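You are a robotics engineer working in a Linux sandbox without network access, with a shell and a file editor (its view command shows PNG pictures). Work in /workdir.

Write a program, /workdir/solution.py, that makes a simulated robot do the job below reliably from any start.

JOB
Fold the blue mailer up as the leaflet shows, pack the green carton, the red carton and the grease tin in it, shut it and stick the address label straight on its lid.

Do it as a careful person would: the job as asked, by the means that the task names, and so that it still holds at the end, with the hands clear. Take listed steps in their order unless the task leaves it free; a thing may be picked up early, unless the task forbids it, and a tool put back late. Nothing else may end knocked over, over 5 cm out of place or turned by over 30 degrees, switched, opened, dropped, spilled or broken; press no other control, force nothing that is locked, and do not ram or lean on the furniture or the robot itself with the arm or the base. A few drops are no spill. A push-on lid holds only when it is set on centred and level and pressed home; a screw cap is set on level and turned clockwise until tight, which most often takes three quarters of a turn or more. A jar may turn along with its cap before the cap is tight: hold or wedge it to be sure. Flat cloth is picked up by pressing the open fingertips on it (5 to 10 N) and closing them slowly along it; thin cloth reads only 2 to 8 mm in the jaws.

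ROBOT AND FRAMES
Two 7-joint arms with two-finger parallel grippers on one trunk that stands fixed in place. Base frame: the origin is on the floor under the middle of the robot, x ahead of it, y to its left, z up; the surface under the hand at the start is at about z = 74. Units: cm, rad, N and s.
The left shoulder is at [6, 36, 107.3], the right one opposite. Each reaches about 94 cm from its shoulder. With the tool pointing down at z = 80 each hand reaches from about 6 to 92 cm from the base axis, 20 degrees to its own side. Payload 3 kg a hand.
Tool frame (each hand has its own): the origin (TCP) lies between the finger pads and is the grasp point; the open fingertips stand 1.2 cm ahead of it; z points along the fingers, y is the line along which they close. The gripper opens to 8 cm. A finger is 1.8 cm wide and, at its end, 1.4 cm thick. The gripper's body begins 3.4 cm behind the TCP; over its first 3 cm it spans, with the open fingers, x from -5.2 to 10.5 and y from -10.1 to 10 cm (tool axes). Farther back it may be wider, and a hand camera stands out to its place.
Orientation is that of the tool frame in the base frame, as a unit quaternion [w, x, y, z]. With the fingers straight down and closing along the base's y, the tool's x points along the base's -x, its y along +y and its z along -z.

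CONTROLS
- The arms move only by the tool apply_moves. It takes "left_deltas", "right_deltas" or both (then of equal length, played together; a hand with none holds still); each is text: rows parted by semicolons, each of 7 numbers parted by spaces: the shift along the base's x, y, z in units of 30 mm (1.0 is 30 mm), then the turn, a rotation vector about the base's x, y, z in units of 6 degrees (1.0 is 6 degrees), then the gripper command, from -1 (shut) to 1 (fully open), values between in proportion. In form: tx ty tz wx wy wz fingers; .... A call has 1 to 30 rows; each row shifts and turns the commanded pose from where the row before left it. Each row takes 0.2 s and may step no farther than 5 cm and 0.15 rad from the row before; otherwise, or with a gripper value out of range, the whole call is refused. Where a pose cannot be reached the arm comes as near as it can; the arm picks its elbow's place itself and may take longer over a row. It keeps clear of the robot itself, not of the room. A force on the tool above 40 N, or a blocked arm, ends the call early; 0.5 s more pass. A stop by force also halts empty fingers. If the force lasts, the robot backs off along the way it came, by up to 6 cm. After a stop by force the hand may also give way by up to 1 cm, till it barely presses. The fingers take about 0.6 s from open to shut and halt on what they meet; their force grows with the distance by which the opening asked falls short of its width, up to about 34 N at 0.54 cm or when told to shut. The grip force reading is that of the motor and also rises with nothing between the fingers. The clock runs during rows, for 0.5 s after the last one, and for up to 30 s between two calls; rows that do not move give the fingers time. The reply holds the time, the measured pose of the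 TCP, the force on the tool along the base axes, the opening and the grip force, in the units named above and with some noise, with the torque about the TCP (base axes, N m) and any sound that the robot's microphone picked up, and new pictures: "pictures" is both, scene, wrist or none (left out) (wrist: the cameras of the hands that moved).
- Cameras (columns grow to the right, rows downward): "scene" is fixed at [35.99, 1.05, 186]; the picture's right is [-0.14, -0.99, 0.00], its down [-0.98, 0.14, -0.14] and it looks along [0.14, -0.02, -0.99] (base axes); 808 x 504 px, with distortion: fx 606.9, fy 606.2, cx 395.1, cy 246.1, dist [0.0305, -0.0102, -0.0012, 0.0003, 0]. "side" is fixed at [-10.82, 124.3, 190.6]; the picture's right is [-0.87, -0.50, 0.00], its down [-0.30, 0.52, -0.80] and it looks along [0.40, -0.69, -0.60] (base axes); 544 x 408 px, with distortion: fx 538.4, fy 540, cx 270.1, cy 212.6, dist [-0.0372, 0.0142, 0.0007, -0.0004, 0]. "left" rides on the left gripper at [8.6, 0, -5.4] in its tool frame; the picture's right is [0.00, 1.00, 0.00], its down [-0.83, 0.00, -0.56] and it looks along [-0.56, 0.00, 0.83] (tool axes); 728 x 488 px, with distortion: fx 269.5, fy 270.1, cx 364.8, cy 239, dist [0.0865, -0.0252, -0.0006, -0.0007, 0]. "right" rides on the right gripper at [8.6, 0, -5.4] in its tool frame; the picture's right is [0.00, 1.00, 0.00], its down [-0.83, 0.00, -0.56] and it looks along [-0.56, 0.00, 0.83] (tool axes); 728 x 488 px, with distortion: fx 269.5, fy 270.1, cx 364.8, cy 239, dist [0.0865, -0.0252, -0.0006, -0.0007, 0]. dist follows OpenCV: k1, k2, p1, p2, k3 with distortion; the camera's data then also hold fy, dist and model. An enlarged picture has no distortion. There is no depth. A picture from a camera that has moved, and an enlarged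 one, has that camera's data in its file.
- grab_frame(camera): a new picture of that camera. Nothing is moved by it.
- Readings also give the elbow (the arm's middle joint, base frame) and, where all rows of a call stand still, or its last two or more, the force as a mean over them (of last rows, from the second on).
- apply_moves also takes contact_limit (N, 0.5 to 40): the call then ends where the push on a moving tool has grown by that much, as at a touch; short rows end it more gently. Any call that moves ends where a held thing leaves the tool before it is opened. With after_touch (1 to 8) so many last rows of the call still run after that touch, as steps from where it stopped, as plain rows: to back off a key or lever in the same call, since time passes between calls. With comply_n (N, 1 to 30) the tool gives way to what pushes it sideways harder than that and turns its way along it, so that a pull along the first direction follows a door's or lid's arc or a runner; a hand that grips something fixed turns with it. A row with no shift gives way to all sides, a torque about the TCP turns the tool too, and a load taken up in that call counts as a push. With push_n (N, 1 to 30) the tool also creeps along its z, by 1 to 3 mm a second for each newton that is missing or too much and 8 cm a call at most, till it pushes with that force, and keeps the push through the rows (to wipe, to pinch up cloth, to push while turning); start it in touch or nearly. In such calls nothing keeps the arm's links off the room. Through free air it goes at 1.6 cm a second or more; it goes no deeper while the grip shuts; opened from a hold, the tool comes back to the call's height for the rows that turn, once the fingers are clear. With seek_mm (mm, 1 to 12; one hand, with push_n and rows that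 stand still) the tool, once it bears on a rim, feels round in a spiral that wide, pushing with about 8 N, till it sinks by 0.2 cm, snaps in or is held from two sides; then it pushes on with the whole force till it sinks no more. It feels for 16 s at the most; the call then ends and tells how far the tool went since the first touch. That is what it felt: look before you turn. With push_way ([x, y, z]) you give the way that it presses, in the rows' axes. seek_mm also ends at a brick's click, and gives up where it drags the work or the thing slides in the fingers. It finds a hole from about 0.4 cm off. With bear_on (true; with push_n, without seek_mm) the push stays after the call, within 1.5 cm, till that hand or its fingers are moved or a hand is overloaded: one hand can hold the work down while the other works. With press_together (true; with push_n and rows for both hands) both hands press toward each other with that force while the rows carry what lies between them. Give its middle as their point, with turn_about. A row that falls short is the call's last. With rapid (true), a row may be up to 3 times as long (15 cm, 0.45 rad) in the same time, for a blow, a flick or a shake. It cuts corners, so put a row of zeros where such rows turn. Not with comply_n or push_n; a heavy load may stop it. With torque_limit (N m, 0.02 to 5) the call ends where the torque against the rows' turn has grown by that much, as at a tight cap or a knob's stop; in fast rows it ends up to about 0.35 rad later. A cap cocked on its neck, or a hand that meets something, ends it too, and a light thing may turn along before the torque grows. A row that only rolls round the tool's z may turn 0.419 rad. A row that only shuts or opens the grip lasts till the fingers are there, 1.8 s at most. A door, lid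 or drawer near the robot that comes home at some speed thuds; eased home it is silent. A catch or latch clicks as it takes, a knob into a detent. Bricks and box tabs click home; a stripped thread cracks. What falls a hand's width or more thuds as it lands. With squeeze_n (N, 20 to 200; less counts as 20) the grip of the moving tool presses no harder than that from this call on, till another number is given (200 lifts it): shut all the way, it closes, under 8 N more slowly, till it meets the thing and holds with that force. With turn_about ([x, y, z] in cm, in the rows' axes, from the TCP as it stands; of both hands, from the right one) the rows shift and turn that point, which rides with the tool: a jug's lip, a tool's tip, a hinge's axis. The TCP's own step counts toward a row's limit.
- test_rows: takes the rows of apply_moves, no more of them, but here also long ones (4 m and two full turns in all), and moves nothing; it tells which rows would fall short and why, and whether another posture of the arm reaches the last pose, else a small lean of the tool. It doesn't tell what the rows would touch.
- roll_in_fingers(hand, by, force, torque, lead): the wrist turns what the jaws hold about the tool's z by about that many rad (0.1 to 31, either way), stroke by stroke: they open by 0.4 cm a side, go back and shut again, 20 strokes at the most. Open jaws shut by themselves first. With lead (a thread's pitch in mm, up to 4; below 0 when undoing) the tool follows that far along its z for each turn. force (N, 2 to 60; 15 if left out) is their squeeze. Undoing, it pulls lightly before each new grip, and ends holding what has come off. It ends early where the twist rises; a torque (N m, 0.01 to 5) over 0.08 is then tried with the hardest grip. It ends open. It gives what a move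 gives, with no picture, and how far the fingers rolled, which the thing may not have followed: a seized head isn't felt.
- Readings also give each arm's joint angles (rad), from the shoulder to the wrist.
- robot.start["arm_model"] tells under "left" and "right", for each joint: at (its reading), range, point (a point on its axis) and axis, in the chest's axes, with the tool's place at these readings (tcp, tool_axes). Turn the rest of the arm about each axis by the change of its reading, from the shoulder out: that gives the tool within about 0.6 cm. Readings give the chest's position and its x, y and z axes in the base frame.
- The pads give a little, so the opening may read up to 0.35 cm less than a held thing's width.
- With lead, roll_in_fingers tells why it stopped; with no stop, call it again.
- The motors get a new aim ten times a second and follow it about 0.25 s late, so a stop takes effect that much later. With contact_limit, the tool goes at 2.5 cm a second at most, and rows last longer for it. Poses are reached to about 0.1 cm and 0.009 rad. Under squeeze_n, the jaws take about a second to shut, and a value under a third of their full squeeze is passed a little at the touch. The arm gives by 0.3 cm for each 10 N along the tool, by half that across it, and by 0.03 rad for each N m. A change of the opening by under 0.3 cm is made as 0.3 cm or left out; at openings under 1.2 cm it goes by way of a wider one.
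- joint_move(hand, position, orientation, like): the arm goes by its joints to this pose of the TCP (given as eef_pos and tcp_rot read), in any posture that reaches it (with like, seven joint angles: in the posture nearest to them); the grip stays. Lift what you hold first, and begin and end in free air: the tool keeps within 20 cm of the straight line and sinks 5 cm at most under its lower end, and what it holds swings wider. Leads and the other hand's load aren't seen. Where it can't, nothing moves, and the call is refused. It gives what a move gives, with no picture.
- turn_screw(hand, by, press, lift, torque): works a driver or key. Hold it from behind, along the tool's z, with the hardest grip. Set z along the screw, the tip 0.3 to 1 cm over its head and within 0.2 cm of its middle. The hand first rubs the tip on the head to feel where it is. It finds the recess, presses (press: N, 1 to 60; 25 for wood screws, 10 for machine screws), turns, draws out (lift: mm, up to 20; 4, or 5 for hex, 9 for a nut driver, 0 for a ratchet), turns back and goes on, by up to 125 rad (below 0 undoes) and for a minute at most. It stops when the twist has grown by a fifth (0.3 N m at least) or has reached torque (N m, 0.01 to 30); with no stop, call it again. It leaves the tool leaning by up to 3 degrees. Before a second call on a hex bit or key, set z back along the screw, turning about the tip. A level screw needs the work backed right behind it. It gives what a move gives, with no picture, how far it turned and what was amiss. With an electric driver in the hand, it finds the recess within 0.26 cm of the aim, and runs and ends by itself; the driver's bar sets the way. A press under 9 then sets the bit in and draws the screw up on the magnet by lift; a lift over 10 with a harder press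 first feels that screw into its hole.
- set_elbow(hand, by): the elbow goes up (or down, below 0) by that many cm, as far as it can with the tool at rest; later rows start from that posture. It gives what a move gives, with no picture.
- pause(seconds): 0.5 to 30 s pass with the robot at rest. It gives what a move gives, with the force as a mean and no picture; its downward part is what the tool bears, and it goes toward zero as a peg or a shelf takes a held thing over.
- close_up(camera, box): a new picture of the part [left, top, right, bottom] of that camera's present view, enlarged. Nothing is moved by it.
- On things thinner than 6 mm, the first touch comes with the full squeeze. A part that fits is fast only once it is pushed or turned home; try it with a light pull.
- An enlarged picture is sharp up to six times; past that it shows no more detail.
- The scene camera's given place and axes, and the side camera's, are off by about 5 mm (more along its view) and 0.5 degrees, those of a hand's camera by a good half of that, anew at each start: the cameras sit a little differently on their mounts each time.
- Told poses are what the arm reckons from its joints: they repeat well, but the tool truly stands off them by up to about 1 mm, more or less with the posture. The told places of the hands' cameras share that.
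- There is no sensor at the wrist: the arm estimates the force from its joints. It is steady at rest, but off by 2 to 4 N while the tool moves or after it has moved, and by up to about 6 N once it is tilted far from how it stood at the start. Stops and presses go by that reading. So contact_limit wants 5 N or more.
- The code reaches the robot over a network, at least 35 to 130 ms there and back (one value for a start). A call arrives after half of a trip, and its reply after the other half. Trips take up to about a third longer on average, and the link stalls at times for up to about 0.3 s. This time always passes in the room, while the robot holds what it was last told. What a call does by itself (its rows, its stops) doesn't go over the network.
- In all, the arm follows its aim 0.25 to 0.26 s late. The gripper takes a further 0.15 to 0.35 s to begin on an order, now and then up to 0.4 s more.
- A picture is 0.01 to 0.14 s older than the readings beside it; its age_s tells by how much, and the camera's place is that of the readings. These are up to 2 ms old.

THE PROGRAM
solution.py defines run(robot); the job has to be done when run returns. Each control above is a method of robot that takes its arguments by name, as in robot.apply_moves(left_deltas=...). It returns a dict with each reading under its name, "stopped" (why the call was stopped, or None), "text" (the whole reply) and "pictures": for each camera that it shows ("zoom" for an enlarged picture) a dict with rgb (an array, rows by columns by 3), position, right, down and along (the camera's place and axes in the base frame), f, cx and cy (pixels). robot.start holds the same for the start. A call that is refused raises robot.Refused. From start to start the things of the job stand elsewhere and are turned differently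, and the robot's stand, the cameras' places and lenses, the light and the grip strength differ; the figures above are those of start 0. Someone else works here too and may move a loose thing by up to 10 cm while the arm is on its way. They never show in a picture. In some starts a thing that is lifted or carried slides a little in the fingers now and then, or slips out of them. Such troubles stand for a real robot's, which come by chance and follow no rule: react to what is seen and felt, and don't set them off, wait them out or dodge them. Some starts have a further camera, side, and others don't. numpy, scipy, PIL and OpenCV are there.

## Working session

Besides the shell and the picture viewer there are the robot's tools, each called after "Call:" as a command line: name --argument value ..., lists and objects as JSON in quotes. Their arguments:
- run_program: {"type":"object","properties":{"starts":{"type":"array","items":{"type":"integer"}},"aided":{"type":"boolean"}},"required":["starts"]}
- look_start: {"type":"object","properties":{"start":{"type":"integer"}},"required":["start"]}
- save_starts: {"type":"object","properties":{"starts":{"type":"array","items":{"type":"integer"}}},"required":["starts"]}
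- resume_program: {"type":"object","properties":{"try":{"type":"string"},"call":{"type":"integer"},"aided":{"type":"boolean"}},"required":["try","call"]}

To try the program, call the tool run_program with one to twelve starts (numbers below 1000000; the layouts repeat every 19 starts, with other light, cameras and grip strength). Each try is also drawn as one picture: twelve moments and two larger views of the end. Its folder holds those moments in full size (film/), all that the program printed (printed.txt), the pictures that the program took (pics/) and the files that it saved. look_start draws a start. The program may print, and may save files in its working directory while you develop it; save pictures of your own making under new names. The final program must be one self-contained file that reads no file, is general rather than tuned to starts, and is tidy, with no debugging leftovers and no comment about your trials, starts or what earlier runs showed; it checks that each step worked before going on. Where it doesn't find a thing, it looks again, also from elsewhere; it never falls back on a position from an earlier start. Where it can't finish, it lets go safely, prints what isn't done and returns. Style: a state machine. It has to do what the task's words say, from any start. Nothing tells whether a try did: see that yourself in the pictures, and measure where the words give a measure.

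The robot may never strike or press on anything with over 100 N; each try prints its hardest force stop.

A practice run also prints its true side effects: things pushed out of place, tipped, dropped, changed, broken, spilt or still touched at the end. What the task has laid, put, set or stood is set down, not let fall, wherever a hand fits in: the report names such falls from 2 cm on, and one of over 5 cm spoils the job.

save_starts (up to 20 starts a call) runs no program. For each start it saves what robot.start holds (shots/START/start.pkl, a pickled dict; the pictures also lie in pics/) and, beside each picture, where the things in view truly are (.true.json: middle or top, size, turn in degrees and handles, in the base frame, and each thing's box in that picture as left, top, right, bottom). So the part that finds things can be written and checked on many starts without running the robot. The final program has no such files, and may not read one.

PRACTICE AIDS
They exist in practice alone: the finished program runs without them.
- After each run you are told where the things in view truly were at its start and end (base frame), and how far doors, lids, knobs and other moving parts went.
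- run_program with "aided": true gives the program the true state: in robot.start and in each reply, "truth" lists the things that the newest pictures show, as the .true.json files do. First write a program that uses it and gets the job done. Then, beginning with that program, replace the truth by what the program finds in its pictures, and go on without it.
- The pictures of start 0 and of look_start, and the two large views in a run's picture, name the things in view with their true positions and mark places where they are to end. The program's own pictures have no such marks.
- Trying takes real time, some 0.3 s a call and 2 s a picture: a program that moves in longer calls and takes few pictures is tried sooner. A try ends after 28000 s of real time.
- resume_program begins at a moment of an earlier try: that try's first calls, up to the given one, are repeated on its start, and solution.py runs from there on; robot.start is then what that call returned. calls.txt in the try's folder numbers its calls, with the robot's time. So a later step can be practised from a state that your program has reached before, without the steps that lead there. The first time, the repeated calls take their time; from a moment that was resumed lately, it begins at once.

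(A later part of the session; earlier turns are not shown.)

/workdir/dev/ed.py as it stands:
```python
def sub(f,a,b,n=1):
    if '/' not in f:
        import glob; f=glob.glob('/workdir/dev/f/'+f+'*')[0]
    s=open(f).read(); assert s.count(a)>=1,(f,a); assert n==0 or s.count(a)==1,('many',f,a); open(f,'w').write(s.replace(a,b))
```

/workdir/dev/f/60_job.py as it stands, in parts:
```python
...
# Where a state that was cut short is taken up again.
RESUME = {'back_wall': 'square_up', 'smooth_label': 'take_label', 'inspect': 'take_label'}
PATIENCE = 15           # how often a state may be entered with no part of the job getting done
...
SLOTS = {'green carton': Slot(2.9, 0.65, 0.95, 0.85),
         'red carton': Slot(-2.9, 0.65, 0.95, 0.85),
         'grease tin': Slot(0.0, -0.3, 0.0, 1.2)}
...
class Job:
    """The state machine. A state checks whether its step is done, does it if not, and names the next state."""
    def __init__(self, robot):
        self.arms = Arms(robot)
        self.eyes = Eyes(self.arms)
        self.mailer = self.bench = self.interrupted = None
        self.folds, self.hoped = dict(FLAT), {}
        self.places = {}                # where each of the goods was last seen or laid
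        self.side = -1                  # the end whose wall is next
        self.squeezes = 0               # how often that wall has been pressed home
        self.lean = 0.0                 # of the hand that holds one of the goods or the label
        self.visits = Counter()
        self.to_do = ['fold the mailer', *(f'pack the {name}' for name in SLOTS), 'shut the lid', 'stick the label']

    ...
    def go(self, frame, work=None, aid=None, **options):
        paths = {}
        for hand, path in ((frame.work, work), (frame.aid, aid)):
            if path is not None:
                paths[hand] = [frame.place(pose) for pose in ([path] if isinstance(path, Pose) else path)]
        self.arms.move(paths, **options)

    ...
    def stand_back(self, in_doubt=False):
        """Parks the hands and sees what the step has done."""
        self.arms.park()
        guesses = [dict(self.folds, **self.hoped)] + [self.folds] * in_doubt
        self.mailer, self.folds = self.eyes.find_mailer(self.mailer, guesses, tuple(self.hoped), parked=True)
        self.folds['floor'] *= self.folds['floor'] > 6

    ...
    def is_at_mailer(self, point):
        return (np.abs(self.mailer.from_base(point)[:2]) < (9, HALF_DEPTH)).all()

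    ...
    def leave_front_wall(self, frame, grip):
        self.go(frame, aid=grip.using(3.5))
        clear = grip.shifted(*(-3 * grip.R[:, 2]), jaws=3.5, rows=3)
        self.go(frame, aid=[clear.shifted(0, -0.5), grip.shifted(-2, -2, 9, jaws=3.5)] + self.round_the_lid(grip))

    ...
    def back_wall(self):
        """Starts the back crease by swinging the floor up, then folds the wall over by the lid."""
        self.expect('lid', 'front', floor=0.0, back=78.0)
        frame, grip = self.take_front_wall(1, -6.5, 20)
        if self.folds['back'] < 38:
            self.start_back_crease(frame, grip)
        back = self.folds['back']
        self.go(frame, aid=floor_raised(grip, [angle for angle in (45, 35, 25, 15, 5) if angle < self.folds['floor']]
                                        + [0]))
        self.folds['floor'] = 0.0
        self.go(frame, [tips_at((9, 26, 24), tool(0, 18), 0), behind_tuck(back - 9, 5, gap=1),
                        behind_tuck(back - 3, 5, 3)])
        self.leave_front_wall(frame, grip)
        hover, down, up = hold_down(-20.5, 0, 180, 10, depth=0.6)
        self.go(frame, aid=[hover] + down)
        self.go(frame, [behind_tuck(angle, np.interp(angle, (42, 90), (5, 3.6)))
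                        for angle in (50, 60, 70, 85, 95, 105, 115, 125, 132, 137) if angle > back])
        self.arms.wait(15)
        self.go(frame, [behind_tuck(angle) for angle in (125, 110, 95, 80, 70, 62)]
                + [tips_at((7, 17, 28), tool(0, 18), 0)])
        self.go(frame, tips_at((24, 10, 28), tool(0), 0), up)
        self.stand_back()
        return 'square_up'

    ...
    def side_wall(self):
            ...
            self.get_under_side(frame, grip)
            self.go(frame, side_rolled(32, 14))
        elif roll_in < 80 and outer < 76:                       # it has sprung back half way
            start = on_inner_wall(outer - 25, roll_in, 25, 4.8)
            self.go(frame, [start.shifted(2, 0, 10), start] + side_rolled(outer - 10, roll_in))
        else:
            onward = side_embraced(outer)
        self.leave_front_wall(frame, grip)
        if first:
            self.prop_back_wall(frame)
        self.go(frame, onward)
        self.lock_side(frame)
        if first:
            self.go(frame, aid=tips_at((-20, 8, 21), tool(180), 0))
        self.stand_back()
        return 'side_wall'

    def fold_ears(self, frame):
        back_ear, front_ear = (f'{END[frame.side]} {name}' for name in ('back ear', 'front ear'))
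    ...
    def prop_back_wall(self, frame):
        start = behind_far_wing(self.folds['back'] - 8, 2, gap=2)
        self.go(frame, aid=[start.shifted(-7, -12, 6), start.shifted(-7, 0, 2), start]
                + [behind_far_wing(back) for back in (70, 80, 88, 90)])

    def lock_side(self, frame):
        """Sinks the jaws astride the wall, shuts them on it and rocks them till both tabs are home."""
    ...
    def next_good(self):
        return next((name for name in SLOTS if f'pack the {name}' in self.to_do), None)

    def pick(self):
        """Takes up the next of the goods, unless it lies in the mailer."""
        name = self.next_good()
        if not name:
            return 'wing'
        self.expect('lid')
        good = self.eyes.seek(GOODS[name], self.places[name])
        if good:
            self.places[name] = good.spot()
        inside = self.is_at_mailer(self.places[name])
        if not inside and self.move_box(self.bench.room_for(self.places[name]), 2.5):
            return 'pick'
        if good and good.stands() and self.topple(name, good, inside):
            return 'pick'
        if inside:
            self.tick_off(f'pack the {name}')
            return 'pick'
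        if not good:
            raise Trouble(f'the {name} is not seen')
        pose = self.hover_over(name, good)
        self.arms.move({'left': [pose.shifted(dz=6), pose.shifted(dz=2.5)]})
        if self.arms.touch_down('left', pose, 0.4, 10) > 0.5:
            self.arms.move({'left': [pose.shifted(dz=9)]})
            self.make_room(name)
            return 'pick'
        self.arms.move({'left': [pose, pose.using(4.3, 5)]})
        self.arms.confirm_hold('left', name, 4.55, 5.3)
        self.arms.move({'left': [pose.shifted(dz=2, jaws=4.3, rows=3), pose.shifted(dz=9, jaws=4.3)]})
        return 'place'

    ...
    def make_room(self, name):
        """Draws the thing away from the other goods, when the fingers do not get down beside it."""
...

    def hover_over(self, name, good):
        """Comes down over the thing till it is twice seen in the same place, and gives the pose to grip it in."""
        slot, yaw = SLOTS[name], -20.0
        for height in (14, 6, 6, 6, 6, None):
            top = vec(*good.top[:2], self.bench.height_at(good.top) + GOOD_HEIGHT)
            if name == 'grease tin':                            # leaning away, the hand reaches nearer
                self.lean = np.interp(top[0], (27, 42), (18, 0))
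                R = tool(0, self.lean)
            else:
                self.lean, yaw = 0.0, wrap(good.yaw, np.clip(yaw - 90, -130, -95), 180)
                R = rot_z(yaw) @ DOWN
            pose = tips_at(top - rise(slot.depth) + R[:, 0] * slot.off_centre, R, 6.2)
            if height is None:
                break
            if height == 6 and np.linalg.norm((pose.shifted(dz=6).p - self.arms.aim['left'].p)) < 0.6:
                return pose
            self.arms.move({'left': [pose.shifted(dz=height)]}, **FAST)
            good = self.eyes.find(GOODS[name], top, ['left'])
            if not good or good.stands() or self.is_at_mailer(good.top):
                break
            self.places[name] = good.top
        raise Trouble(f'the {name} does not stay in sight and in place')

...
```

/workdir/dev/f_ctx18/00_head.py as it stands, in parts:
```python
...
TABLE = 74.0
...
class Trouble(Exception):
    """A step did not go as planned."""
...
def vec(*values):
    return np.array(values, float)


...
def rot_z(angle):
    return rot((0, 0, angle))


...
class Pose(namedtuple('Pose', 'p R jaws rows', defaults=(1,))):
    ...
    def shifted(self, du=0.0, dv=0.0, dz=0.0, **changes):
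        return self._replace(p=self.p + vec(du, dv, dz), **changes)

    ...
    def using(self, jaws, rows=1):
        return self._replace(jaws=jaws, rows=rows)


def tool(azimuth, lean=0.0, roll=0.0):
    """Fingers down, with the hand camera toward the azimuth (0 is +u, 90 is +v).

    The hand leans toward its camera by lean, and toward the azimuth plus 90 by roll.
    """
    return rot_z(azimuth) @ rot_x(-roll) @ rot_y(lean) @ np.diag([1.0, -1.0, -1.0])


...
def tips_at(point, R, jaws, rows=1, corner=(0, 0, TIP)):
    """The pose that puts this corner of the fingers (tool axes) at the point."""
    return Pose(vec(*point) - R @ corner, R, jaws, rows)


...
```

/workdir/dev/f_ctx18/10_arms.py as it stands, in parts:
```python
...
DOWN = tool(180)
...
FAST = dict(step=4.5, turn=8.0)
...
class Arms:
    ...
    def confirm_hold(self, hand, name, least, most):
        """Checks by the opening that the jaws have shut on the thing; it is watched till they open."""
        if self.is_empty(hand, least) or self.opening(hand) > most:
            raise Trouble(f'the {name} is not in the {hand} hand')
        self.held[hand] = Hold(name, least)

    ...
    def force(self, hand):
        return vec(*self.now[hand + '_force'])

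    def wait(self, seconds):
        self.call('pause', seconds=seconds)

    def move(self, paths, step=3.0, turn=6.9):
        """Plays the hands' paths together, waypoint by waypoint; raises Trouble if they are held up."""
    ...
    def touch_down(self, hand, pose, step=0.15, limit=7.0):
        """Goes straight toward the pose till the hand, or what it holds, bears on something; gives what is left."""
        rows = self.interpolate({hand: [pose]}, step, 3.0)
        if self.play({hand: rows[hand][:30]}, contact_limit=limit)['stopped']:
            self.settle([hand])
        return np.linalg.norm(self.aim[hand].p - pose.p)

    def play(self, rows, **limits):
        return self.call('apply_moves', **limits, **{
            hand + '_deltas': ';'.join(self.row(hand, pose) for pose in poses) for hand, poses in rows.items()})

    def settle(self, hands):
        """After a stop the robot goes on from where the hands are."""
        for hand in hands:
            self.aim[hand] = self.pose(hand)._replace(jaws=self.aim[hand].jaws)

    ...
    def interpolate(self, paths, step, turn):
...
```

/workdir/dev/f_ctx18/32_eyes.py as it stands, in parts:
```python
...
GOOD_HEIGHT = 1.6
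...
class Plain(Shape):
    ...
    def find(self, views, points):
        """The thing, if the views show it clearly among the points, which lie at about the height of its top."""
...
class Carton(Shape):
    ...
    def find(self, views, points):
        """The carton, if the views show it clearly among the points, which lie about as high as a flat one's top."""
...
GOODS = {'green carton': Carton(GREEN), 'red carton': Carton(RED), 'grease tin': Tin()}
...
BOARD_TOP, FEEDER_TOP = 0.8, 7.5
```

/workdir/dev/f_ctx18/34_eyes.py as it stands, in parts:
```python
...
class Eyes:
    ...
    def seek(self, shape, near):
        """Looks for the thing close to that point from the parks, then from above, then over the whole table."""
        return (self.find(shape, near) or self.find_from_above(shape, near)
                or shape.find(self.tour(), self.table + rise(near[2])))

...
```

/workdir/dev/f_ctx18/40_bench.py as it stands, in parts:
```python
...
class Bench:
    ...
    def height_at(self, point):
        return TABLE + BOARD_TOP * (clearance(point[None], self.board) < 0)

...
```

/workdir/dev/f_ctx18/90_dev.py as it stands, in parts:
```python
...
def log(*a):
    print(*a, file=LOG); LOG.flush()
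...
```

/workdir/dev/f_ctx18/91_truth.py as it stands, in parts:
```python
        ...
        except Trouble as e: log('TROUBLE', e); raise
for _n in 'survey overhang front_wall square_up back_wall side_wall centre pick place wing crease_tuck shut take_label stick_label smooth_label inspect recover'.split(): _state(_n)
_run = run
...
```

```bash
cd /workdir; cat > dev/c7.py <<'E'
CASES = [(59.3, 40.5, 0, 2.0), (56.0, 41.0, 10, 2.6), (50.0, 41.0, 20, 2.6), (54, 34.5, -85, 2.0)]
_place = Job.place; K = [0]
def place(self):
    A = self.arms
    if K[0] < len(CASES) and 'left' in A.held and A.held['left'].name == 'green carton':
        x, y, turn, h = CASES[K[0]]; K[0] += 1
        R = rot_z(-96 + turn) @ DOWN
        p = tips_at(vec(x, y, TABLE + BOARD_TOP + 0.7 + h) + R[:, 0] * 0.95, R, 4.3)
        A.move({'left': [p.shifted(dz=7), p]})
        A.move({'left': [p.using(7, 4)]}); A.wait(.5)
        self.places['green carton'] = vec(x, y, TABLE + 2.3)
        log('DROPPED', K[0])
        raise Trouble('dev slip')
    if K[0] >= len(CASES): raise Halt
    return _place(self)
Job.place = place
def custom(self):
    global PATIENCE
    PATIENCE = 40
    return 'pick'
E
python3 dev/res.py runs/141_start93 164 dev/c7.py STOP=wing
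```

```text
pick 164 [57.01, -0.02, -89.76]
```

Call:
resume_program --try "141_start93" --call 164 --aided true

```text
start 93: the program ran to its end; ended at 1235 s after 829 calls; force stops 0; side effects: none; picture: runs/142_start93/film.png
truly, at the start (base frame, cm): blue mailer middle [46.3, 6.4, 74.1], turned -72.0 degrees; green carton middle [61.0, 40.8, 75.6], turned -96.0 degrees; blue mailer inside top [46.6, 6.5, 74.3], turned -72.0 degrees; red carton middle [53.3, 41.6, 75.6], turned -96.0 degrees; grease tin middle [45.7, 42.4, 75.6], turned -96.0 degrees; address label middle [50.1, -26.1, 81.5], turned -121.0 degrees; order board middle [53.1, 41.6, 74.4], turned -96.0 degrees; blue mailer right front ear middle [41.3, -7.8, 74.1], turned to -0.0 degrees (shut 90.0, open 0.0); blue mailer front wall middle [37.6, 3.6, 74.1], turned to 0.0 degrees (shut 90.0, open 0.0); blue mailer right outer wall middle [50.3, -6.3, 74.1], turned to -0.0 degrees (shut 90.0, open 0.0); blue mailer right wall top middle [51.4, -9.9, 74.1], turned to 0.0 degrees (shut 90.0, open 0.0); blue mailer right inner wall middle [52.5, -13.5, 74.1], turned to 0.0 degrees (shut 90.0, open 0.0); blue mailer right back ear middle [58.4, -2.4, 74.1], turned to 0.0 degrees (shut 90.0, open 0.0); blue mailer left inner wall middle [40.0, 26.2, 74.1], turned to 0.0 degrees (shut 90.0, open 0.0); blue mailer back wall middle [54.9, 9.1, 74.1], turned to -0.0 degrees (shut 90.0, open 0.0); orange towel middle [69.8, 61.0, 75.9], its own corners [[66.8, 56.2, 74.3], [61.2, 64.6, 74.3], [64.7, 65.9, 78.0], [82.1, 52.5, 74.3]], 36% lying open
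truly, at the end (base frame, cm): blue mailer middle [57.0, 0.0, 74.1], turned -90.0 degrees; green carton middle [40.2, 35.4, 76.0], turned -59.0 degrees; blue mailer inside top [57.4, 0.0, 74.3], turned -90.0 degrees; red carton middle [46.8, 37.5, 75.6], turned -100.0 degrees; grease tin middle [42.2, 41.4, 75.6], turned -97.0 degrees; address label middle [50.1, -26.1, 81.5], turned -121.0 degrees; label feeder middle [53.8, -28.3, 77.7], turned -121.0 degrees; order board middle [53.2, 41.6, 74.4], turned -96.0 degrees; blue mailer right lid wing middle [62.6, -11.2, 86.5], turned to 1.3 degrees (shut 90.0, open 0.0); blue mailer left lid wing middle [62.5, 11.3, 86.5], turned to 0.1 degrees (shut 90.0, open 0.0); teal swim shirt middle [73.7, -52.9, 77.2], its own corners (two of the hem, then the upper outer ends) [[81.6, -52.5, 74.1], [74.4, -53.3, 74.1], [68.8, -43.1, 74.1], [79.2, -60.6, 74.1]], the middle of its top edge [65.3, -50.7, 74.5], 21% lying open; blue mailer right wall top middle [57.1, -9.5, 81.0], turned to 92.4 degrees (shut 90.0, open 0.0); blue mailer left wall top middle [57.0, 9.5, 81.1], turned to 87.4 degrees (shut 90.0, open 0.0); blue mailer tuck flap middle [62.5, 0.0, 95.1], turned to 1.0 degrees (shut 90.0, open 0.0); orange towel middle [69.8, 61.0, 75.9], its own corners [[66.8, 56.2, 74.3], [61.2, 64.6, 74.3], [64.7, 65.9, 78.0], [82.1, 52.5, 74.3]], 36% lying open; blue mailer right outer wall middle [57.1, -9.9, 77.6], turned to 89.6 degrees (shut 90.0, open 0.0)
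truly, parts that move: blue mailer right front ear turns from 90 (shut) to 0 (open) degrees: -0 at the start, -26.9 to 135.2 on the way, 89.5 at the end; blue mailer front wall turns from 90 (shut) to 0 (open) degrees: 0 at the start, 0 to 146.2 on the way, 89.6 at the end; blue mailer right outer wall turns from 90 (shut) to 0 (open) degrees: -0 at the start, -0 to 90.4 on the way, 89.6 at the end; blue mailer right wall top turns from 90 (shut) to 0 (open) degrees: 0 at the start, 0 to 97.7 on the way, 92.4 at the end; blue mailer right inner wall turns from 90 (shut) to 0 (open) degrees: 0 at the start, 0 to 101.7 on the way, 87 at the end; blue mailer right back ear turns from 90 (shut) to 0 (open) degrees: 0 at the start, -1.2 to 146 on the way, 89.5 at the end; blue mailer left inner wall turns from 90 (shut) to 0 (open) degrees: 0 at the start, 0 to 111.1 on the way, 92 at the end; blue mailer back wall turns from 90 (shut) to 0 (open) degrees: -0 at the start, -0 to 90.3 on the way, 90 at the end
place: dev slip
place: dev slip
place: dev slip
pick: the green carton does not stay in sight and in place
pick: the green carton does not stay in sight and in place
pick: the green carton does not stay in sight and in place
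pick: the green carton does not stay in sight and in place
pick: the green carton does not stay in sight and in place
pick: the green carton does not stay in sight and in place
pick: the green carton does not stay in sight and in place
pick: the green carton does not stay in sight and in place
pick: the green carton does not stay in sight and in place
pick: the green carton does not stay in sight and in place
pick: the green carton does not stay in sight and in place
pick: the green carton does not stay in sight and in place
pick: the green carton does not stay in sight and in place
pick: the green carton does not stay in sight and in place
pick: the green carton does not stay in sight and in place
Not done: pack the green carton, pack the red carton, pack the grease tin, shut the lid, stick the label
```

```bash
cd /workdir; grep -v '^CAL\|^STATE\|LOOK' runs/142_start93/log.txt | grep -v '^#.*\(park\|hover\|withdraw\|t=[0-9]* \(stand_back\|joint_move\)\)' | cut -c1-170 | head -120
```

```text
== pick call 1
      FIND green carton 3 (array([61.02, 40.8 , 76.5 ]), 263.8, 1.5) ([61.0, 40.8, 75.6], -96.0, 0)
      FIND green carton 2 (array([60.98, 40.8 , 76.56]), -95.9, 1.5) ([61.0, 40.8, 75.6], -96.0, 0)
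      FIND green carton 2 (array([61.  , 40.57, 76.34]), 264.0, 1.5) ([61.0, 40.8, 75.6], -96.0, 0)
#11 t=398 pick:1710 | l e0.03 F0,0,2 o6.15 el28,36 
#12 t=400 pick:1711 | l e0.11 F0,0,2 o6.15 el29,36 
#13 t=403 pick:1715 | l e0.09 F0,0,2 o4.87 el29,36 
#14 t=405 pick:1717 | l e0.08 F0,0,1 o4.84 el24,35 
#15 t=406 place:2212 | l e0.10 F0,0,1 o4.84 el28,36 
#16 t=408 place:2213 | l e0.06 F1,0,1 o6.96 el28,36 
#17 t=409 pause 
DROPPED 1
== recover call 17
== place call 25
== pick call 25
      FIND green carton 3 (array([59.33, 40.69, 76.45]), 263.9, 1.5) ([59.3, 40.7, 75.6], -96.0, 0)
      FIND green carton 2 (array([59.28, 40.69, 76.52]), 264.4, 1.5) ([59.3, 40.7, 75.6], -96.0, 0)
      FIND green carton 2 (array([59.24, 40.5 , 76.46]), 263.9, 1.5) ([59.3, 40.7, 75.6], -96.0, 0)
#35 t=424 pick:1710 | l e0.09 F0,1,2 o6.15 el27,35 
#36 t=426 pick:1711 | l e0.80 F0,0,2 o6.15 el28,35 stopped in row 7 (left hand): the force on the tool changed by as much as was asked; the comman
#37 t=427 pick:1712 | l e0.16 F1,1,2 o6.15 el23,35 
      FIND red carton 2 (array([53.15, 41.52, 76.33]), -96.5, 1.5) ([53.3, 41.6, 75.6], -96.0, 0)
      FIND grease tin 2 (array([45.74, 42.25, 76.46]), 90.0, 1.6) ([45.7, 42.4, 75.6], -96.0, 0)
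#42 t=430 drag:1750 | l e0.10 F0,1,3 o0.00 el27,35 
#43 t=435 drag:1751 | l e0.97 F1,1,2 o0.00 el28,35 stopped in row 24 (left hand): the force on the tool changed by as much as was asked; the comma
#44 t=442 drag:1753 | l e0.10 F1,0,0 o0.00 el19,36 
== pick call 48
      FIND green carton 3 (array([61.76, 40.65, 76.52]), 264.0, 1.5) ([61.8, 40.6, 75.6], -96.0, 0)
      FIND green carton 2 (array([61.75, 40.66, 76.53]), 264.3, 1.5) ([61.8, 40.6, 75.6], -96.0, 0)
      FIND green carton 2 (array([61.71, 40.46, 76.4 ]), 264.2, 1.5) ([61.8, 40.6, 75.6], -96.0, 0)
#58 t=450 pick:1710 | l e0.06 F-1,0,1 o6.18 el28,35 
#59 t=452 pick:1711 | l e0.04 F0,1,1 o6.18 el30,35 
#60 t=454 pick:1715 | l e0.04 F0,1,1 o4.87 el30,35 
#61 t=456 pick:1717 | l e0.10 F1,1,1 o4.87 el25,35 
#62 t=458 place:2212 | l e0.06 F0,1,2 o4.87 el26,35 
#63 t=459 place:2213 | l e0.10 F0,2,2 o6.96 el26,35 
#64 t=460 pause 
DROPPED 2
== recover call 64
== place call 72
== pick call 72
      FIND green carton 3 (array([58.5 , 40.61, 79.72]), 84.5, 5.0) ([57.2, 41.2, 76.6], -96.0, 26)
#76 t=472 topple:1725 | l e0.06 F0,0,2 o0.00 el14,36 
      FIND green carton 2 (array([57.92, 40.97, 76.41]), 264.0, 1.5) ([57.2, 41.2, 76.6], -96.0, 26)
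      FIND green carton 2 (array([57.24, 40.68, 75.9 ]), 264.2, 1.5) ([57.2, 41.2, 76.6], -96.0, 26)
      FIND green carton 2 (array([57.35, 40.66, 76.15]), -93.0, 1.5) ([57.2, 41.2, 76.6], -96.0, 26)
#89 t=482 pick:1710 | l e0.07 F1,0,3 o6.21 el27,34 
#90 t=483 pick:1711 | l e0.82 F0,0,2 o6.21 el28,34 stopped in row 7 (left hand): the force on the tool changed by as much as was asked; the comman
#91 t=485 pick:1712 | l e0.10 F0,1,1 o6.21 el22,35 
      FIND red carton 2 (array([53.2 , 41.52, 76.25]), 263.8, 1.5) ([53.3, 41.6, 75.6], -96.0, 0)
      FIND grease tin 2 (array([45.35, 42.16, 76.15]), 90.0, 1.6) ([45.7, 42.4, 75.6], -96.0, 0)
#96 t=487 drag:1750 | l e0.06 F2,0,1 o0.00 el26,34 
#97 t=489 drag:1751 | l e2.60 F1,0,2 o0.00 el26,34 stopped in row 7 (left hand): the force on the tool changed by as much as was asked; the comman
#98 t=496 drag:1753 | l e0.06 F0,0,1 o0.00 el16,35 
== pick call 102
      FIND green carton 3 (array([57.68, 41.38, 76.44]), 260.1, 1.5) ([57.4, 41.1, 76.5], -96.0, 24)
      FIND green carton 2 (array([57.48, 40.58, 75.94]), 264.1, 1.5) ([57.4, 41.1, 76.5], -96.0, 24)
      FIND green carton 2 (array([57.61, 40.49, 75.75]), 264.7, 1.5) ([57.4, 41.1, 76.5], -96.0, 24)
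#112 t=504 pick:1710 | l e0.06 F0,1,2 o6.18 el27,34 
#113 t=506 pick:1711 | l e0.80 F0,1,3 o6.18 el28,34 stopped in row 7 (left hand): the force on the tool changed by as much as was asked; the comman
#114 t=508 pick:1712 | l e0.07 F-1,1,2 o6.18 el22,34 
      FIND red carton 2 (array([52.99, 41.4 , 75.73]), 263.8, 1.5) ([53.3, 41.6, 75.6], -96.0, 0)
      FIND grease tin 2 (array([45.11, 41.99, 75.75]), 75.0, 1.6) ([45.7, 42.4, 75.6], -96.0, 0)
#119 t=510 drag:1750 | l e0.10 F1,-1,2 o0.00 el26,34 
#120 t=513 drag:1751 | l e2.48 F1,0,2 o0.00 el27,34 stopped in row 9 (left hand): the force on the tool changed by as much as was asked; the comman
#121 t=520 drag:1753 | l e0.11 F1,0,2 o0.00 el16,35 
== pick call 125
      FIND green carton 3 (array([57.71, 41.66, 75.61]), 264.0, 1.5) ([57.5, 41.1, 76.5], -96.0, 23)
      FIND green carton 2 (array([57.59, 40.55, 75.88]), -95.6, 1.5) ([57.5, 41.1, 76.5], -96.0, 23)
      FIND green carton 2 (array([57.64, 40.44, 75.74]), 263.9, 1.5) ([57.5, 41.1, 76.5], -96.0, 23)
#135 t=528 pick:1710 | l e0.04 F0,0,3 o6.15 el27,34 
#136 t=530 pick:1711 | l e0.80 F0,1,3 o6.15 el28,34 stopped in row 7 (left hand): the force on the tool changed by as much as was asked; the comman
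#137 t=531 pick:1712 | l e0.04 F0,-1,2 o6.15 el22,34 
      FIND red carton 2 (array([52.9 , 41.4 , 75.71]), -96.1, 1.5) ([53.2, 41.6, 75.6], -96.0, 0)
      FIND grease tin 2 (array([45.14, 41.94, 75.74]), 90.0, 1.6) ([45.7, 42.4, 75.6], -96.0, 0)
#142 t=534 drag:1750 | l e0.08 F0,1,2 o0.00 el26,33 
#143 t=536 drag:1751 | l e2.42 F1,1,3 o0.00 el27,33 stopped in row 9 (left hand): the force on the tool changed by as much as was asked; the comman
#144 t=543 drag:1753 | l e0.14 F1,1,2 o0.00 el17,35 
== pick call 148
      FIND green carton 3 (array([57.77, 41.58, 75.65]), -96.0, 1.5) ([57.5, 41.1, 76.5], -96.0, 23)
      FIND green carton 2 (array([57.66, 40.58, 75.91]), -95.7, 1.5) ([57.5, 41.1, 76.5], -96.0, 23)
      FIND green carton 2 (array([57.66, 40.43, 75.81]), -95.9, 1.5) ([57.5, 41.1, 76.5], -96.0, 23)
#158 t=551 pick:1710 | l e0.04 F0,1,2 o6.18 el27,33 
#159 t=553 pick:1711 | l e0.81 F1,2,2 o6.18 el28,34 stopped in row 7 (left hand): the force on the tool changed by as much as was asked; the comman
#160 t=554 pick:1712 | l e0.08 F1,0,1 o6.18 el22,34 
      FIND red carton 2 (array([52.95, 41.43, 75.82]), -96.1, 1.5) ([53.2, 41.6, 75.6], -96.0, 0)
      FIND grease tin 2 (array([45.16, 41.93, 75.81]), 90.0, 1.6) ([45.7, 42.4, 75.6], -96.0, 0)
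#165 t=557 drag:1750 | l e0.06 F0,1,2 o0.00 el26,33 
#166 t=559 drag:1751 | l e2.40 F0,0,3 o0.00 el27,33 stopped in row 7 (left hand): the force on the tool changed by as much as was asked; the comman
#167 t=566 drag:1753 | l e0.11 F0,1,0 o0.00 el17,35 
== pick call 171
      FIND green carton 3 (array([57.8 , 41.64, 75.65]), -96.0, 1.5) ([57.6, 41.1, 76.5], -96.0, 22)
      FIND green carton 2 (array([57.67, 40.56, 75.92]), 263.9, 1.5) ([57.6, 41.1, 76.5], -96.0, 22)
      FIND green carton 2 (array([57.74, 40.42, 75.8 ]), 264.1, 1.5) ([57.6, 41.1, 76.5], -96.0, 22)
#181 t=574 pick:1710 | l e0.05 F-1,0,2 o6.18 el27,33 
#182 t=576 pick:1711 | l e0.80 F0,0,2 o6.18 el28,34 stopped in row 7 (left hand): the force on the tool changed by as much as was asked; the comman
#183 t=577 pick:1712 | l e0.09 F1,0,0 o6.18 el22,34 
      FIND red carton 2 (array([52.9 , 41.44, 75.81]), -96.1, 1.5) ([53.2, 41.6, 75.6], -96.0, 0)
      FIND grease tin 2 (array([45.24, 41.92, 75.8 ]), 90.0, 1.6) ([45.7, 42.4, 75.6], -96.0, 0)
#188 t=580 drag:1750 | l e0.07 F1,0,1 o0.00 el26,33 
#189 t=583 drag:1751 | l e2.39 F1,0,2 o0.00 el27,33 stopped in row 9 (left hand): the force on the tool changed by as much as was asked; the comman
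#190 t=589 drag:1753 | l e0.08 F1,0,1 o0.00 el17,35 
== pick call 194
      FIND green carton 3 (array([57.86, 41.62, 75.59]), -96.0, 1.5) ([57.6, 41.1, 76.5], -96.0, 22)
      FIND green carton 2 (array([57.72, 40.57, 75.93]), 264.0, 1.5) ([57.6, 41.1, 76.5], -96.0, 22)
      FIND green carton 2 (array([57.78, 40.42, 75.83]), 264.0, 1.5) ([57.6, 41.1, 76.5], -96.0, 22)
#204 t=598 pick:1710 | l e0.03 F0,0,2 o6.18 el27,33 
#205 t=600 pick:1711 | l e0.79 F0,1,2 o6.18 el28,33 stopped in row 7 (left hand): the force on the tool changed by as much as was asked; the comman
#206 t=602 pick:1712 | l e0.04 F1,0,1 o6.18 el22,34 
      FIND red carton 2 (array([52.99, 41.45, 75.93]), -96.3, 1.5) ([53.2, 41.6, 75.6], -96.0, 0)
      FIND grease tin 2 (array([45.28, 41.92, 75.83]), 90.0, 1.6) ([45.7, 42.4, 75.6], -96.0, 0)
#211 t=604 drag:1750 | l e0.05 F0,-1,1 o0.00 el26,33 
#212 t=607 drag:1751 | l e2.39 F0,0,2 o0.00 el27,33 stopped in row 9 (left hand): the force on the tool changed by as much as was asked; the comman
#213 t=614 drag:1753 | l e0.11 F0,0,1 o0.00 el17,35 
== pick call 217
      FIND green carton 3 (array([57.97, 41.47, 75.77]), 263.8, 1.5) ([57.8, 41.1, 76.5], -96.0, 21)
      FIND green carton 2 (array([57.87, 40.54, 75.92]), -95.7, 1.5) ([57.8, 41.1, 76.5], -96.0, 21)
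      FIND green carton 2 (array([57.9 , 40.39, 75.86]), -96.0, 1.5) ([57.8, 41.1, 76.5], -96.0, 21)
#227 t=622 pick:1710 | l e0.12 F-1,1,2 o6.23 el27,33 
#228 t=624 pick:1711 | l e0.80 F0,1,3 o6.23 el28,33 stopped in row 7 (left hand): the force on the tool changed by as much as was asked; the comman
```

```bash
cd /workdir; grep -v '^CAL\|^STATE\|LOOK' runs/142_start93/log.txt | sed -n '/DROPPED 3/,$p' | grep 'FIND green\|==\|TROUBLE\|drag:1751' | cut -c1-130 | head -75
```

```text
== recover call 486
== place call 494
== pick call 494
      FIND green carton 3 (array([50.1 , 41.85, 76.29]), 284.4, 1.5) ([50.0, 41.2, 77.2], -76.0, 0)
      FIND green carton 2 (array([49.92, 41.13, 77.97]), 284.7, 1.5) ([50.0, 41.2, 77.2], -76.0, 0)
      FIND green carton 2 (array([50.15, 40.73, 77.06]), -74.0, 1.5) ([50.0, 41.2, 77.2], -76.0, 0)
#512 t=925 drag:1751 | l e2.54 F0,0,2 o0.00 el23,31 stopped in row 7 (left hand): the force on the tool changed by as much as was 
== pick call 517
      FIND green carton 3 (array([48.71, 39.04, 78.  ]), -75.8, 1.5) ([48.7, 39.0, 77.2], -75.0, 0)
      FIND green carton 2 (array([49.  , 38.4 , 77.02]), -75.3, 1.5) ([48.7, 39.0, 77.2], -75.0, 0)
      FIND green carton 2 (array([49.11, 38.41, 76.51]), 285.5, 1.5) ([48.7, 39.0, 77.2], -75.0, 0)
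#535 t=949 drag:1751 | l e2.57 F-1,0,3 o0.00 el23,30 stopped in row 8 (left hand): the force on the tool changed by as much as was
== pick call 541
      FIND green carton 3 (array([46.28, 38.19, 78.01]), 284.7, 1.5) ([46.3, 38.2, 77.2], -75.0, 0)
      FIND green carton 2 (array([46.62, 37.55, 76.66]), 285.4, 1.5) ([46.3, 38.2, 77.2], -75.0, 0)
      FIND green carton 2 (array([46.71, 37.48, 76.51]), 284.9, 1.5) ([46.3, 38.2, 77.2], -75.0, 0)
#559 t=976 drag:1751 | l e2.57 F0,1,3 o0.00 el21,37 stopped in row 7 (left hand): the force on the tool changed by as much as was 
== pick call 564
      FIND green carton 3 (array([43.42, 37.19, 78.  ]), 284.0, 1.5) ([43.5, 37.2, 77.2], -76.0, 0)
      FIND green carton 2 (array([43.63, 36.64, 77.07]), -75.3, 1.5) ([43.5, 37.2, 77.2], -76.0, 0)
      FIND green carton 2 (array([44.08, 36.13, 75.78]), -79.4, 1.5) ([43.5, 37.2, 77.2], -76.0, 0)
      FIND green carton 2 (array([44.02, 36.18, 75.54]), 284.1, 1.5) ([43.5, 37.2, 77.2], -76.0, 0)
#585 t=1000 drag:1751 | l e3.34 F0,-1,3 o0.00 el20,37 stopped in row 2 (left hand): the force on the tool changed by as much as wa
== pick call 590
      FIND green carton 3 (array([39.93, 35.65, 75.76]), -53.9, 1.5) ([40.2, 35.4, 76.0], -59.0, 31)
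      FIND green carton 2 None ([40.2, 35.4, 76.0], -59.0, 31)
TROUBLE the green carton does not stay in sight and in place
== recover call 596
== pick call 604
      FIND green carton 3 (array([39.95, 35.65, 75.85]), -53.8, 1.5) ([40.2, 35.4, 76.0], -59.0, 31)
      FIND green carton 2 (array([39.37, 37.71, 82.29]), 115.4, 8.0) ([40.2, 35.4, 76.0], -59.0, 31)
TROUBLE the green carton does not stay in sight and in place
== recover call 610
== pick call 618
      FIND green carton 3 (array([39.85, 35.14, 76.82]), -59.0, 1.5) ([40.2, 35.4, 76.0], -59.0, 31)
      FIND green carton 2 (array([39.41, 37.77, 82.09]), 112.7, 8.0) ([40.2, 35.4, 76.0], -59.0, 31)
TROUBLE the green carton does not stay in sight and in place
== recover call 624
== pick call 632
      FIND green carton 3 (array([39.85, 35.15, 76.86]), 301.2, 1.5) ([40.2, 35.4, 76.0], -59.0, 31)
      FIND green carton 2 (array([39.36, 38.  , 82.08]), 114.6, 8.0) ([40.2, 35.4, 76.0], -59.0, 31)
TROUBLE the green carton does not stay in sight and in place
== recover call 638
== pick call 646
      FIND green carton 3 (array([42.16, 36.62, 77.1 ]), 122.9, 1.5) ([40.2, 35.4, 76.0], -59.0, 31)
      FIND green carton 2 (array([39.87, 35.19, 76.1 ]), 302.0, 1.5) ([40.2, 35.4, 76.0], -59.0, 31)
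      FIND green carton 2 None ([40.2, 35.4, 76.0], -59.0, 31)
TROUBLE the green carton does not stay in sight and in place
== recover call 655
== pick call 663
      FIND green carton 3 (array([39.84, 35.13, 76.85]), 301.0, 1.5) ([40.2, 35.4, 76.0], -59.0, 31)
      FIND green carton 2 None ([40.2, 35.4, 76.0], -59.0, 31)
TROUBLE the green carton does not stay in sight and in place
== recover call 669
== pick call 677
      FIND green carton 3 (array([42.15, 36.6 , 77.12]), 122.7, 1.5) ([40.2, 35.4, 76.0], -59.0, 31)
      FIND green carton 2 (array([39.78, 35.27, 76.2 ]), 302.5, 1.5) ([40.2, 35.4, 76.0], -59.0, 31)
      FIND green carton 2 None ([40.2, 35.4, 76.0], -59.0, 31)
TROUBLE the green carton does not stay in sight and in place
== recover call 686
== pick call 694
      FIND green carton 3 (array([39.85, 35.13, 76.86]), -58.9, 1.5) ([40.2, 35.4, 76.0], -59.0, 31)
      FIND green carton 2 (array([39.39, 37.95, 82.1 ]), 113.9, 8.0) ([40.2, 35.4, 76.0], -59.0, 31)
TROUBLE the green carton does not stay in sight and in place
== recover call 700
== pick call 708
      FIND green carton 3 (array([39.86, 35.12, 76.84]), 301.2, 1.5) ([40.2, 35.4, 76.0], -59.0, 31)
      FIND green carton 2 (array([39.41, 37.84, 82.11]), 113.8, 8.0) ([40.2, 35.4, 76.0], -59.0, 31)
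TROUBLE the green carton does not stay in sight and in place
== recover call 714
== pick call 722
      FIND green carton 3 (array([41.9 , 36.75, 79.68]), 121.0, 5.0) ([40.2, 35.4, 76.0], -59.0, 31)
      FIND green carton 2 (array([39.95, 35.14, 76.65]), 299.5, 1.5) ([40.2, 35.4, 76.0], -59.0, 31)
      FIND green carton 2 (array([39.84, 35.25, 76.17]), 301.3, 1.5) ([40.2, 35.4, 76.0], -59.0, 31)
      FIND green carton 2 None ([40.2, 35.4, 76.0], -59.0, 31)
```

```bash
cd /workdir/dev; cp f_ctx18/60_job.py f/60_job.py; python3 - <<'E'
from ed import sub
sub('60','''        if first:
            self.leave_front_wall(frame, grip)
            self.prop_back_wall(frame)
        self.go(frame, onward)
        self.lock_side(frame)
        if first:
            self.go(frame, aid=tips_at((-20, 8, 21), tool(180), 0))
        else:
            self.leave_front_wall(frame, grip)
''','''        self.leave_front_wall(frame, grip)
        if first:
            self.prop_back_wall(frame)
        self.go(frame, onward)
        self.lock_side(frame)
        if first:
            self.go(frame, aid=tips_at((-20, 8, 21), tool(180), 0))
''')
sub('60','''RESUME = {'back_wall': 'square_up', 'smooth_label': 'take_label', 'inspect': 'take_label'}''',
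 '''RESUME = {'back_wall': 'square_up', 'take_up': 'make_room', 'smooth_label': 'take_label', 'inspect': 'take_label'}''')
sub('60','''        self.mailer = self.bench = self.interrupted = None
''','''        self.mailer = self.bench = self.good = self.interrupted = None
''')
sub('60','''        """Takes up the next of the goods, unless it lies in the mailer."""''','''        """Finds the next of the goods and, unless it lies in the mailer, gets it ready to be taken up."""''')
sub('60','''        good = self.eyes.seek(GOODS[name], self.places[name])
        if good:''','''        good = self.good = self.eyes.seek(GOODS[name], self.places[name])
        if good:''')
sub('60','''        pose = self.hover_over(name, good)
        self.arms.move({'left': [pose.shifted(dz=6), pose.shifted(dz=2.5)]})
        if self.arms.touch_down('left', pose, 0.4, 10) > 0.5:
            raise Trouble(f'the fingers do not get down beside the {name}')
        self.arms.move({'left': [pose, pose.using(4.3, 5)]})
        self.arms.confirm_hold('left', name, 4.55, 5.3)
        self.arms.move({'left': [pose.shifted(dz=2, jaws=4.3, rows=3), pose.shifted(dz=9, jaws=4.3)]})
        return 'place'

''','''        return 'take_up'

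''')
sub('60','''    def hover_over(self, name, good):''','''    def take_up(self):
        name = self.next_good()
        pose = self.hover_over(name, self.good)
        self.arms.move({'left': [pose.shifted(dz=6), pose.shifted(dz=3.5)]})
        if self.arms.touch_down('left', pose, 0.4, 10) > 0.5:               # it may lie on another one
            pose = pose.shifted(dz=GOOD_HEIGHT)
        self.arms.move({'left': [pose, pose.using(4.3, 5)]})
        self.arms.confirm_hold('left', name, 4.55, 5.3)
        self.arms.move({'left': [pose.shifted(dz=2, jaws=4.3, rows=3), pose.shifted(dz=9, jaws=4.3)]})
        return 'place'

    def hover_over(self, name, good):''')
sub('60','''    def place(self):''','''    def make_room(self):
        """Draws a thing that could not be taken up away from the other goods, by a fingertip on its top."""
        def room_at(point):
            return min(point[0] - self.bench.edge + 5, *(np.linalg.norm((point - other)[:2]) for other in crowd))

        if 'left' in self.arms.held:
            return 'place'
        name = self.next_good()
        seen = {other: self.eyes.find(GOODS[other], self.places[name]) for other in SLOTS}
        good = seen.pop(name)
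        crowd = [other.top for other in seen.values() if other] + [self.mailer.origin]
        if not good or self.is_at_mailer(good.top) or room_at(good.top) > 10:
            return 'pick'
        way = max((3 * rot_z(angle)[:, 0] for angle in range(0, 360, 20)), key=lambda way: room_at(good.top + way))
        lowest = tips_at((*good.top[:2], self.bench.height_at(good.top) + 0.6), tool(90), 0)
        self.arms.move({'left': [lowest.shifted(dz=14), lowest.shifted(dz=8.5)]}, **FAST)
        if self.arms.touch_down('left', lowest, 0.3, 5) > 0.01:
            self.arms.wipe('left', way, 7)
        self.arms.move({'left': [self.arms.aim['left'].shifted(dz=12)]})
        self.stand_back()
        return 'pick'

    def place(self):''')
sub('10','''    def play(self, rows, **limits):''','''    def wipe(self, hand, shift, force):
        """Draws the fingertips along by the shift while they press with that force."""
        self.play(self.interpolate({hand: [self.aim[hand].shifted(*shift)]}, 0.15, 3.0), push_n=force)
        self.settle([hand])

    def play(self, rows, **limits):''')
E
sed -i "s/centre pick place wing/centre pick take_up make_room place wing/" f/91_truth.py; cd ..; sed -i 's/^CASES = .*/CASES = [(59.3, 40.5, 0, 2.0), (56.0, 41.0, 10, 2.6), (50.0, 41.0, 20, 2.6), (54, 34.5, -30, 2.0)]/; s/PATIENCE = 40/PATIENCE = 18/' dev/c7.py; python3 dev/res.py runs/141_start93 164 dev/c7.py STOP=wing
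```

```text
pick 164 [57.01, -0.02, -89.76]
```

Call:
resume_program --try "141_start93" --call 164 --aided true

```text
start 93: the program ran to its end; ended at 623 s after 220 calls; force stops 0; side effects: none; picture: runs/143_start93/film.png
truly, at the start (base frame, cm): blue mailer middle [46.3, 6.4, 74.1], turned -72.0 degrees; green carton middle [61.0, 40.8, 75.6], turned -96.0 degrees; blue mailer inside top [46.6, 6.5, 74.3], turned -72.0 degrees; red carton middle [53.3, 41.6, 75.6], turned -96.0 degrees; grease tin middle [45.7, 42.4, 75.6], turned -96.0 degrees; address label middle [50.1, -26.1, 81.5], turned -121.0 degrees; order board middle [53.1, 41.6, 74.4], turned -96.0 degrees; blue mailer right front ear middle [41.3, -7.8, 74.1], turned to -0.0 degrees (shut 90.0, open 0.0); blue mailer front wall middle [37.6, 3.6, 74.1], turned to 0.0 degrees (shut 90.0, open 0.0); blue mailer right outer wall middle [50.3, -6.3, 74.1], turned to -0.0 degrees (shut 90.0, open 0.0); blue mailer right wall top middle [51.4, -9.9, 74.1], turned to 0.0 degrees (shut 90.0, open 0.0); blue mailer right inner wall middle [52.5, -13.5, 74.1], turned to 0.0 degrees (shut 90.0, open 0.0); blue mailer right back ear middle [58.4, -2.4, 74.1], turned to 0.0 degrees (shut 90.0, open 0.0); blue mailer left inner wall middle [40.0, 26.2, 74.1], turned to 0.0 degrees (shut 90.0, open 0.0); blue mailer back wall middle [54.9, 9.1, 74.1], turned to -0.0 degrees (shut 90.0, open 0.0); orange towel middle [69.8, 61.0, 75.9], its own corners [[66.8, 56.2, 74.3], [61.2, 64.6, 74.3], [64.7, 65.9, 78.0], [82.1, 52.5, 74.3]], 36% lying open
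truly, at the end (base frame, cm): blue mailer middle [57.0, 0.0, 74.1], turned -90.0 degrees; green carton middle [54.2, 34.6, 76.3], turned -129.0 degrees; blue mailer inside top [57.4, 0.0, 74.3], turned -90.0 degrees; red carton middle [53.2, 41.6, 75.6], turned -96.0 degrees; grease tin middle [45.8, 42.4, 75.6], turned -96.0 degrees; address label middle [50.1, -26.1, 81.5], turned -121.0 degrees; label feeder middle [53.8, -28.3, 77.7], turned -121.0 degrees; order board middle [53.1, 41.6, 74.4], turned -96.0 degrees; blue mailer left lid wing middle [62.5, 11.3, 86.5], turned to 0.1 degrees (shut 90.0, open 0.0); blue mailer right lid wing middle [62.6, -11.2, 86.5], turned to 1.3 degrees (shut 90.0, open 0.0); teal swim shirt middle [73.7, -52.9, 77.2], its own corners (two of the hem, then the upper outer ends) [[81.6, -52.5, 74.1], [74.4, -53.3, 74.1], [68.8, -43.1, 74.1], [79.2, -60.6, 74.1]], the middle of its top edge [65.3, -50.7, 74.5], 21% lying open; blue mailer left wall top middle [57.0, 9.5, 81.1], turned to 87.4 degrees (shut 90.0, open 0.0); blue mailer right wall top middle [57.1, -9.5, 81.0], turned to 92.4 degrees (shut 90.0, open 0.0); blue mailer tuck flap middle [62.5, 0.0, 95.1], turned to 1.0 degrees (shut 90.0, open 0.0); orange towel middle [69.8, 61.0, 75.9], its own corners [[66.8, 56.2, 74.3], [61.2, 64.6, 74.3], [64.7, 65.9, 78.0], [82.1, 52.5, 74.3]], 36% lying open; blue mailer left outer wall middle [57.0, 9.8, 77.6], turned to 89.6 degrees (shut 90.0, open 0.0)
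truly, parts that move: blue mailer right front ear turns from 90 (shut) to 0 (open) degrees: -0 at the start, -0 to -0 on the way, -0 at the end; blue mailer front wall turns from 90 (shut) to 0 (open) degrees: 0 at the start, 0 to 0 on the way, 0 at the end; blue mailer right outer wall turns from 90 (shut) to 0 (open) degrees: -0 at the start, -0 to 89.6 on the way, 89.6 at the end; blue mailer right wall top turns from 90 (shut) to 0 (open) degrees: 0 at the start, 0 to 92.4 on the way, 92.4 at the end; blue mailer right inner wall turns from 90 (shut) to 0 (open) degrees: 0 at the start, 0 to 0 on the way, 0 at the end; blue mailer right back ear turns from 90 (shut) to 0 (open) degrees: 0 at the start, 0 to 0 on the way, 0 at the end; blue mailer left inner wall turns from 90 (shut) to 0 (open) degrees: 0 at the start, 0 to 92 on the way, 92 at the end; blue mailer back wall turns from 90 (shut) to 0 (open) degrees: -0 at the start, -0 to -0 on the way, -0 at the end
place: dev slip
take_up: the green carton is not in the left hand
place: dev slip
take_up: the green carton is not in the left hand
take_up: the green carton is not in the left hand
place: dev slip
place: dev slip
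Not done: pack the green carton, pack the red carton, pack the grease tin, shut the lid, stick the label
```

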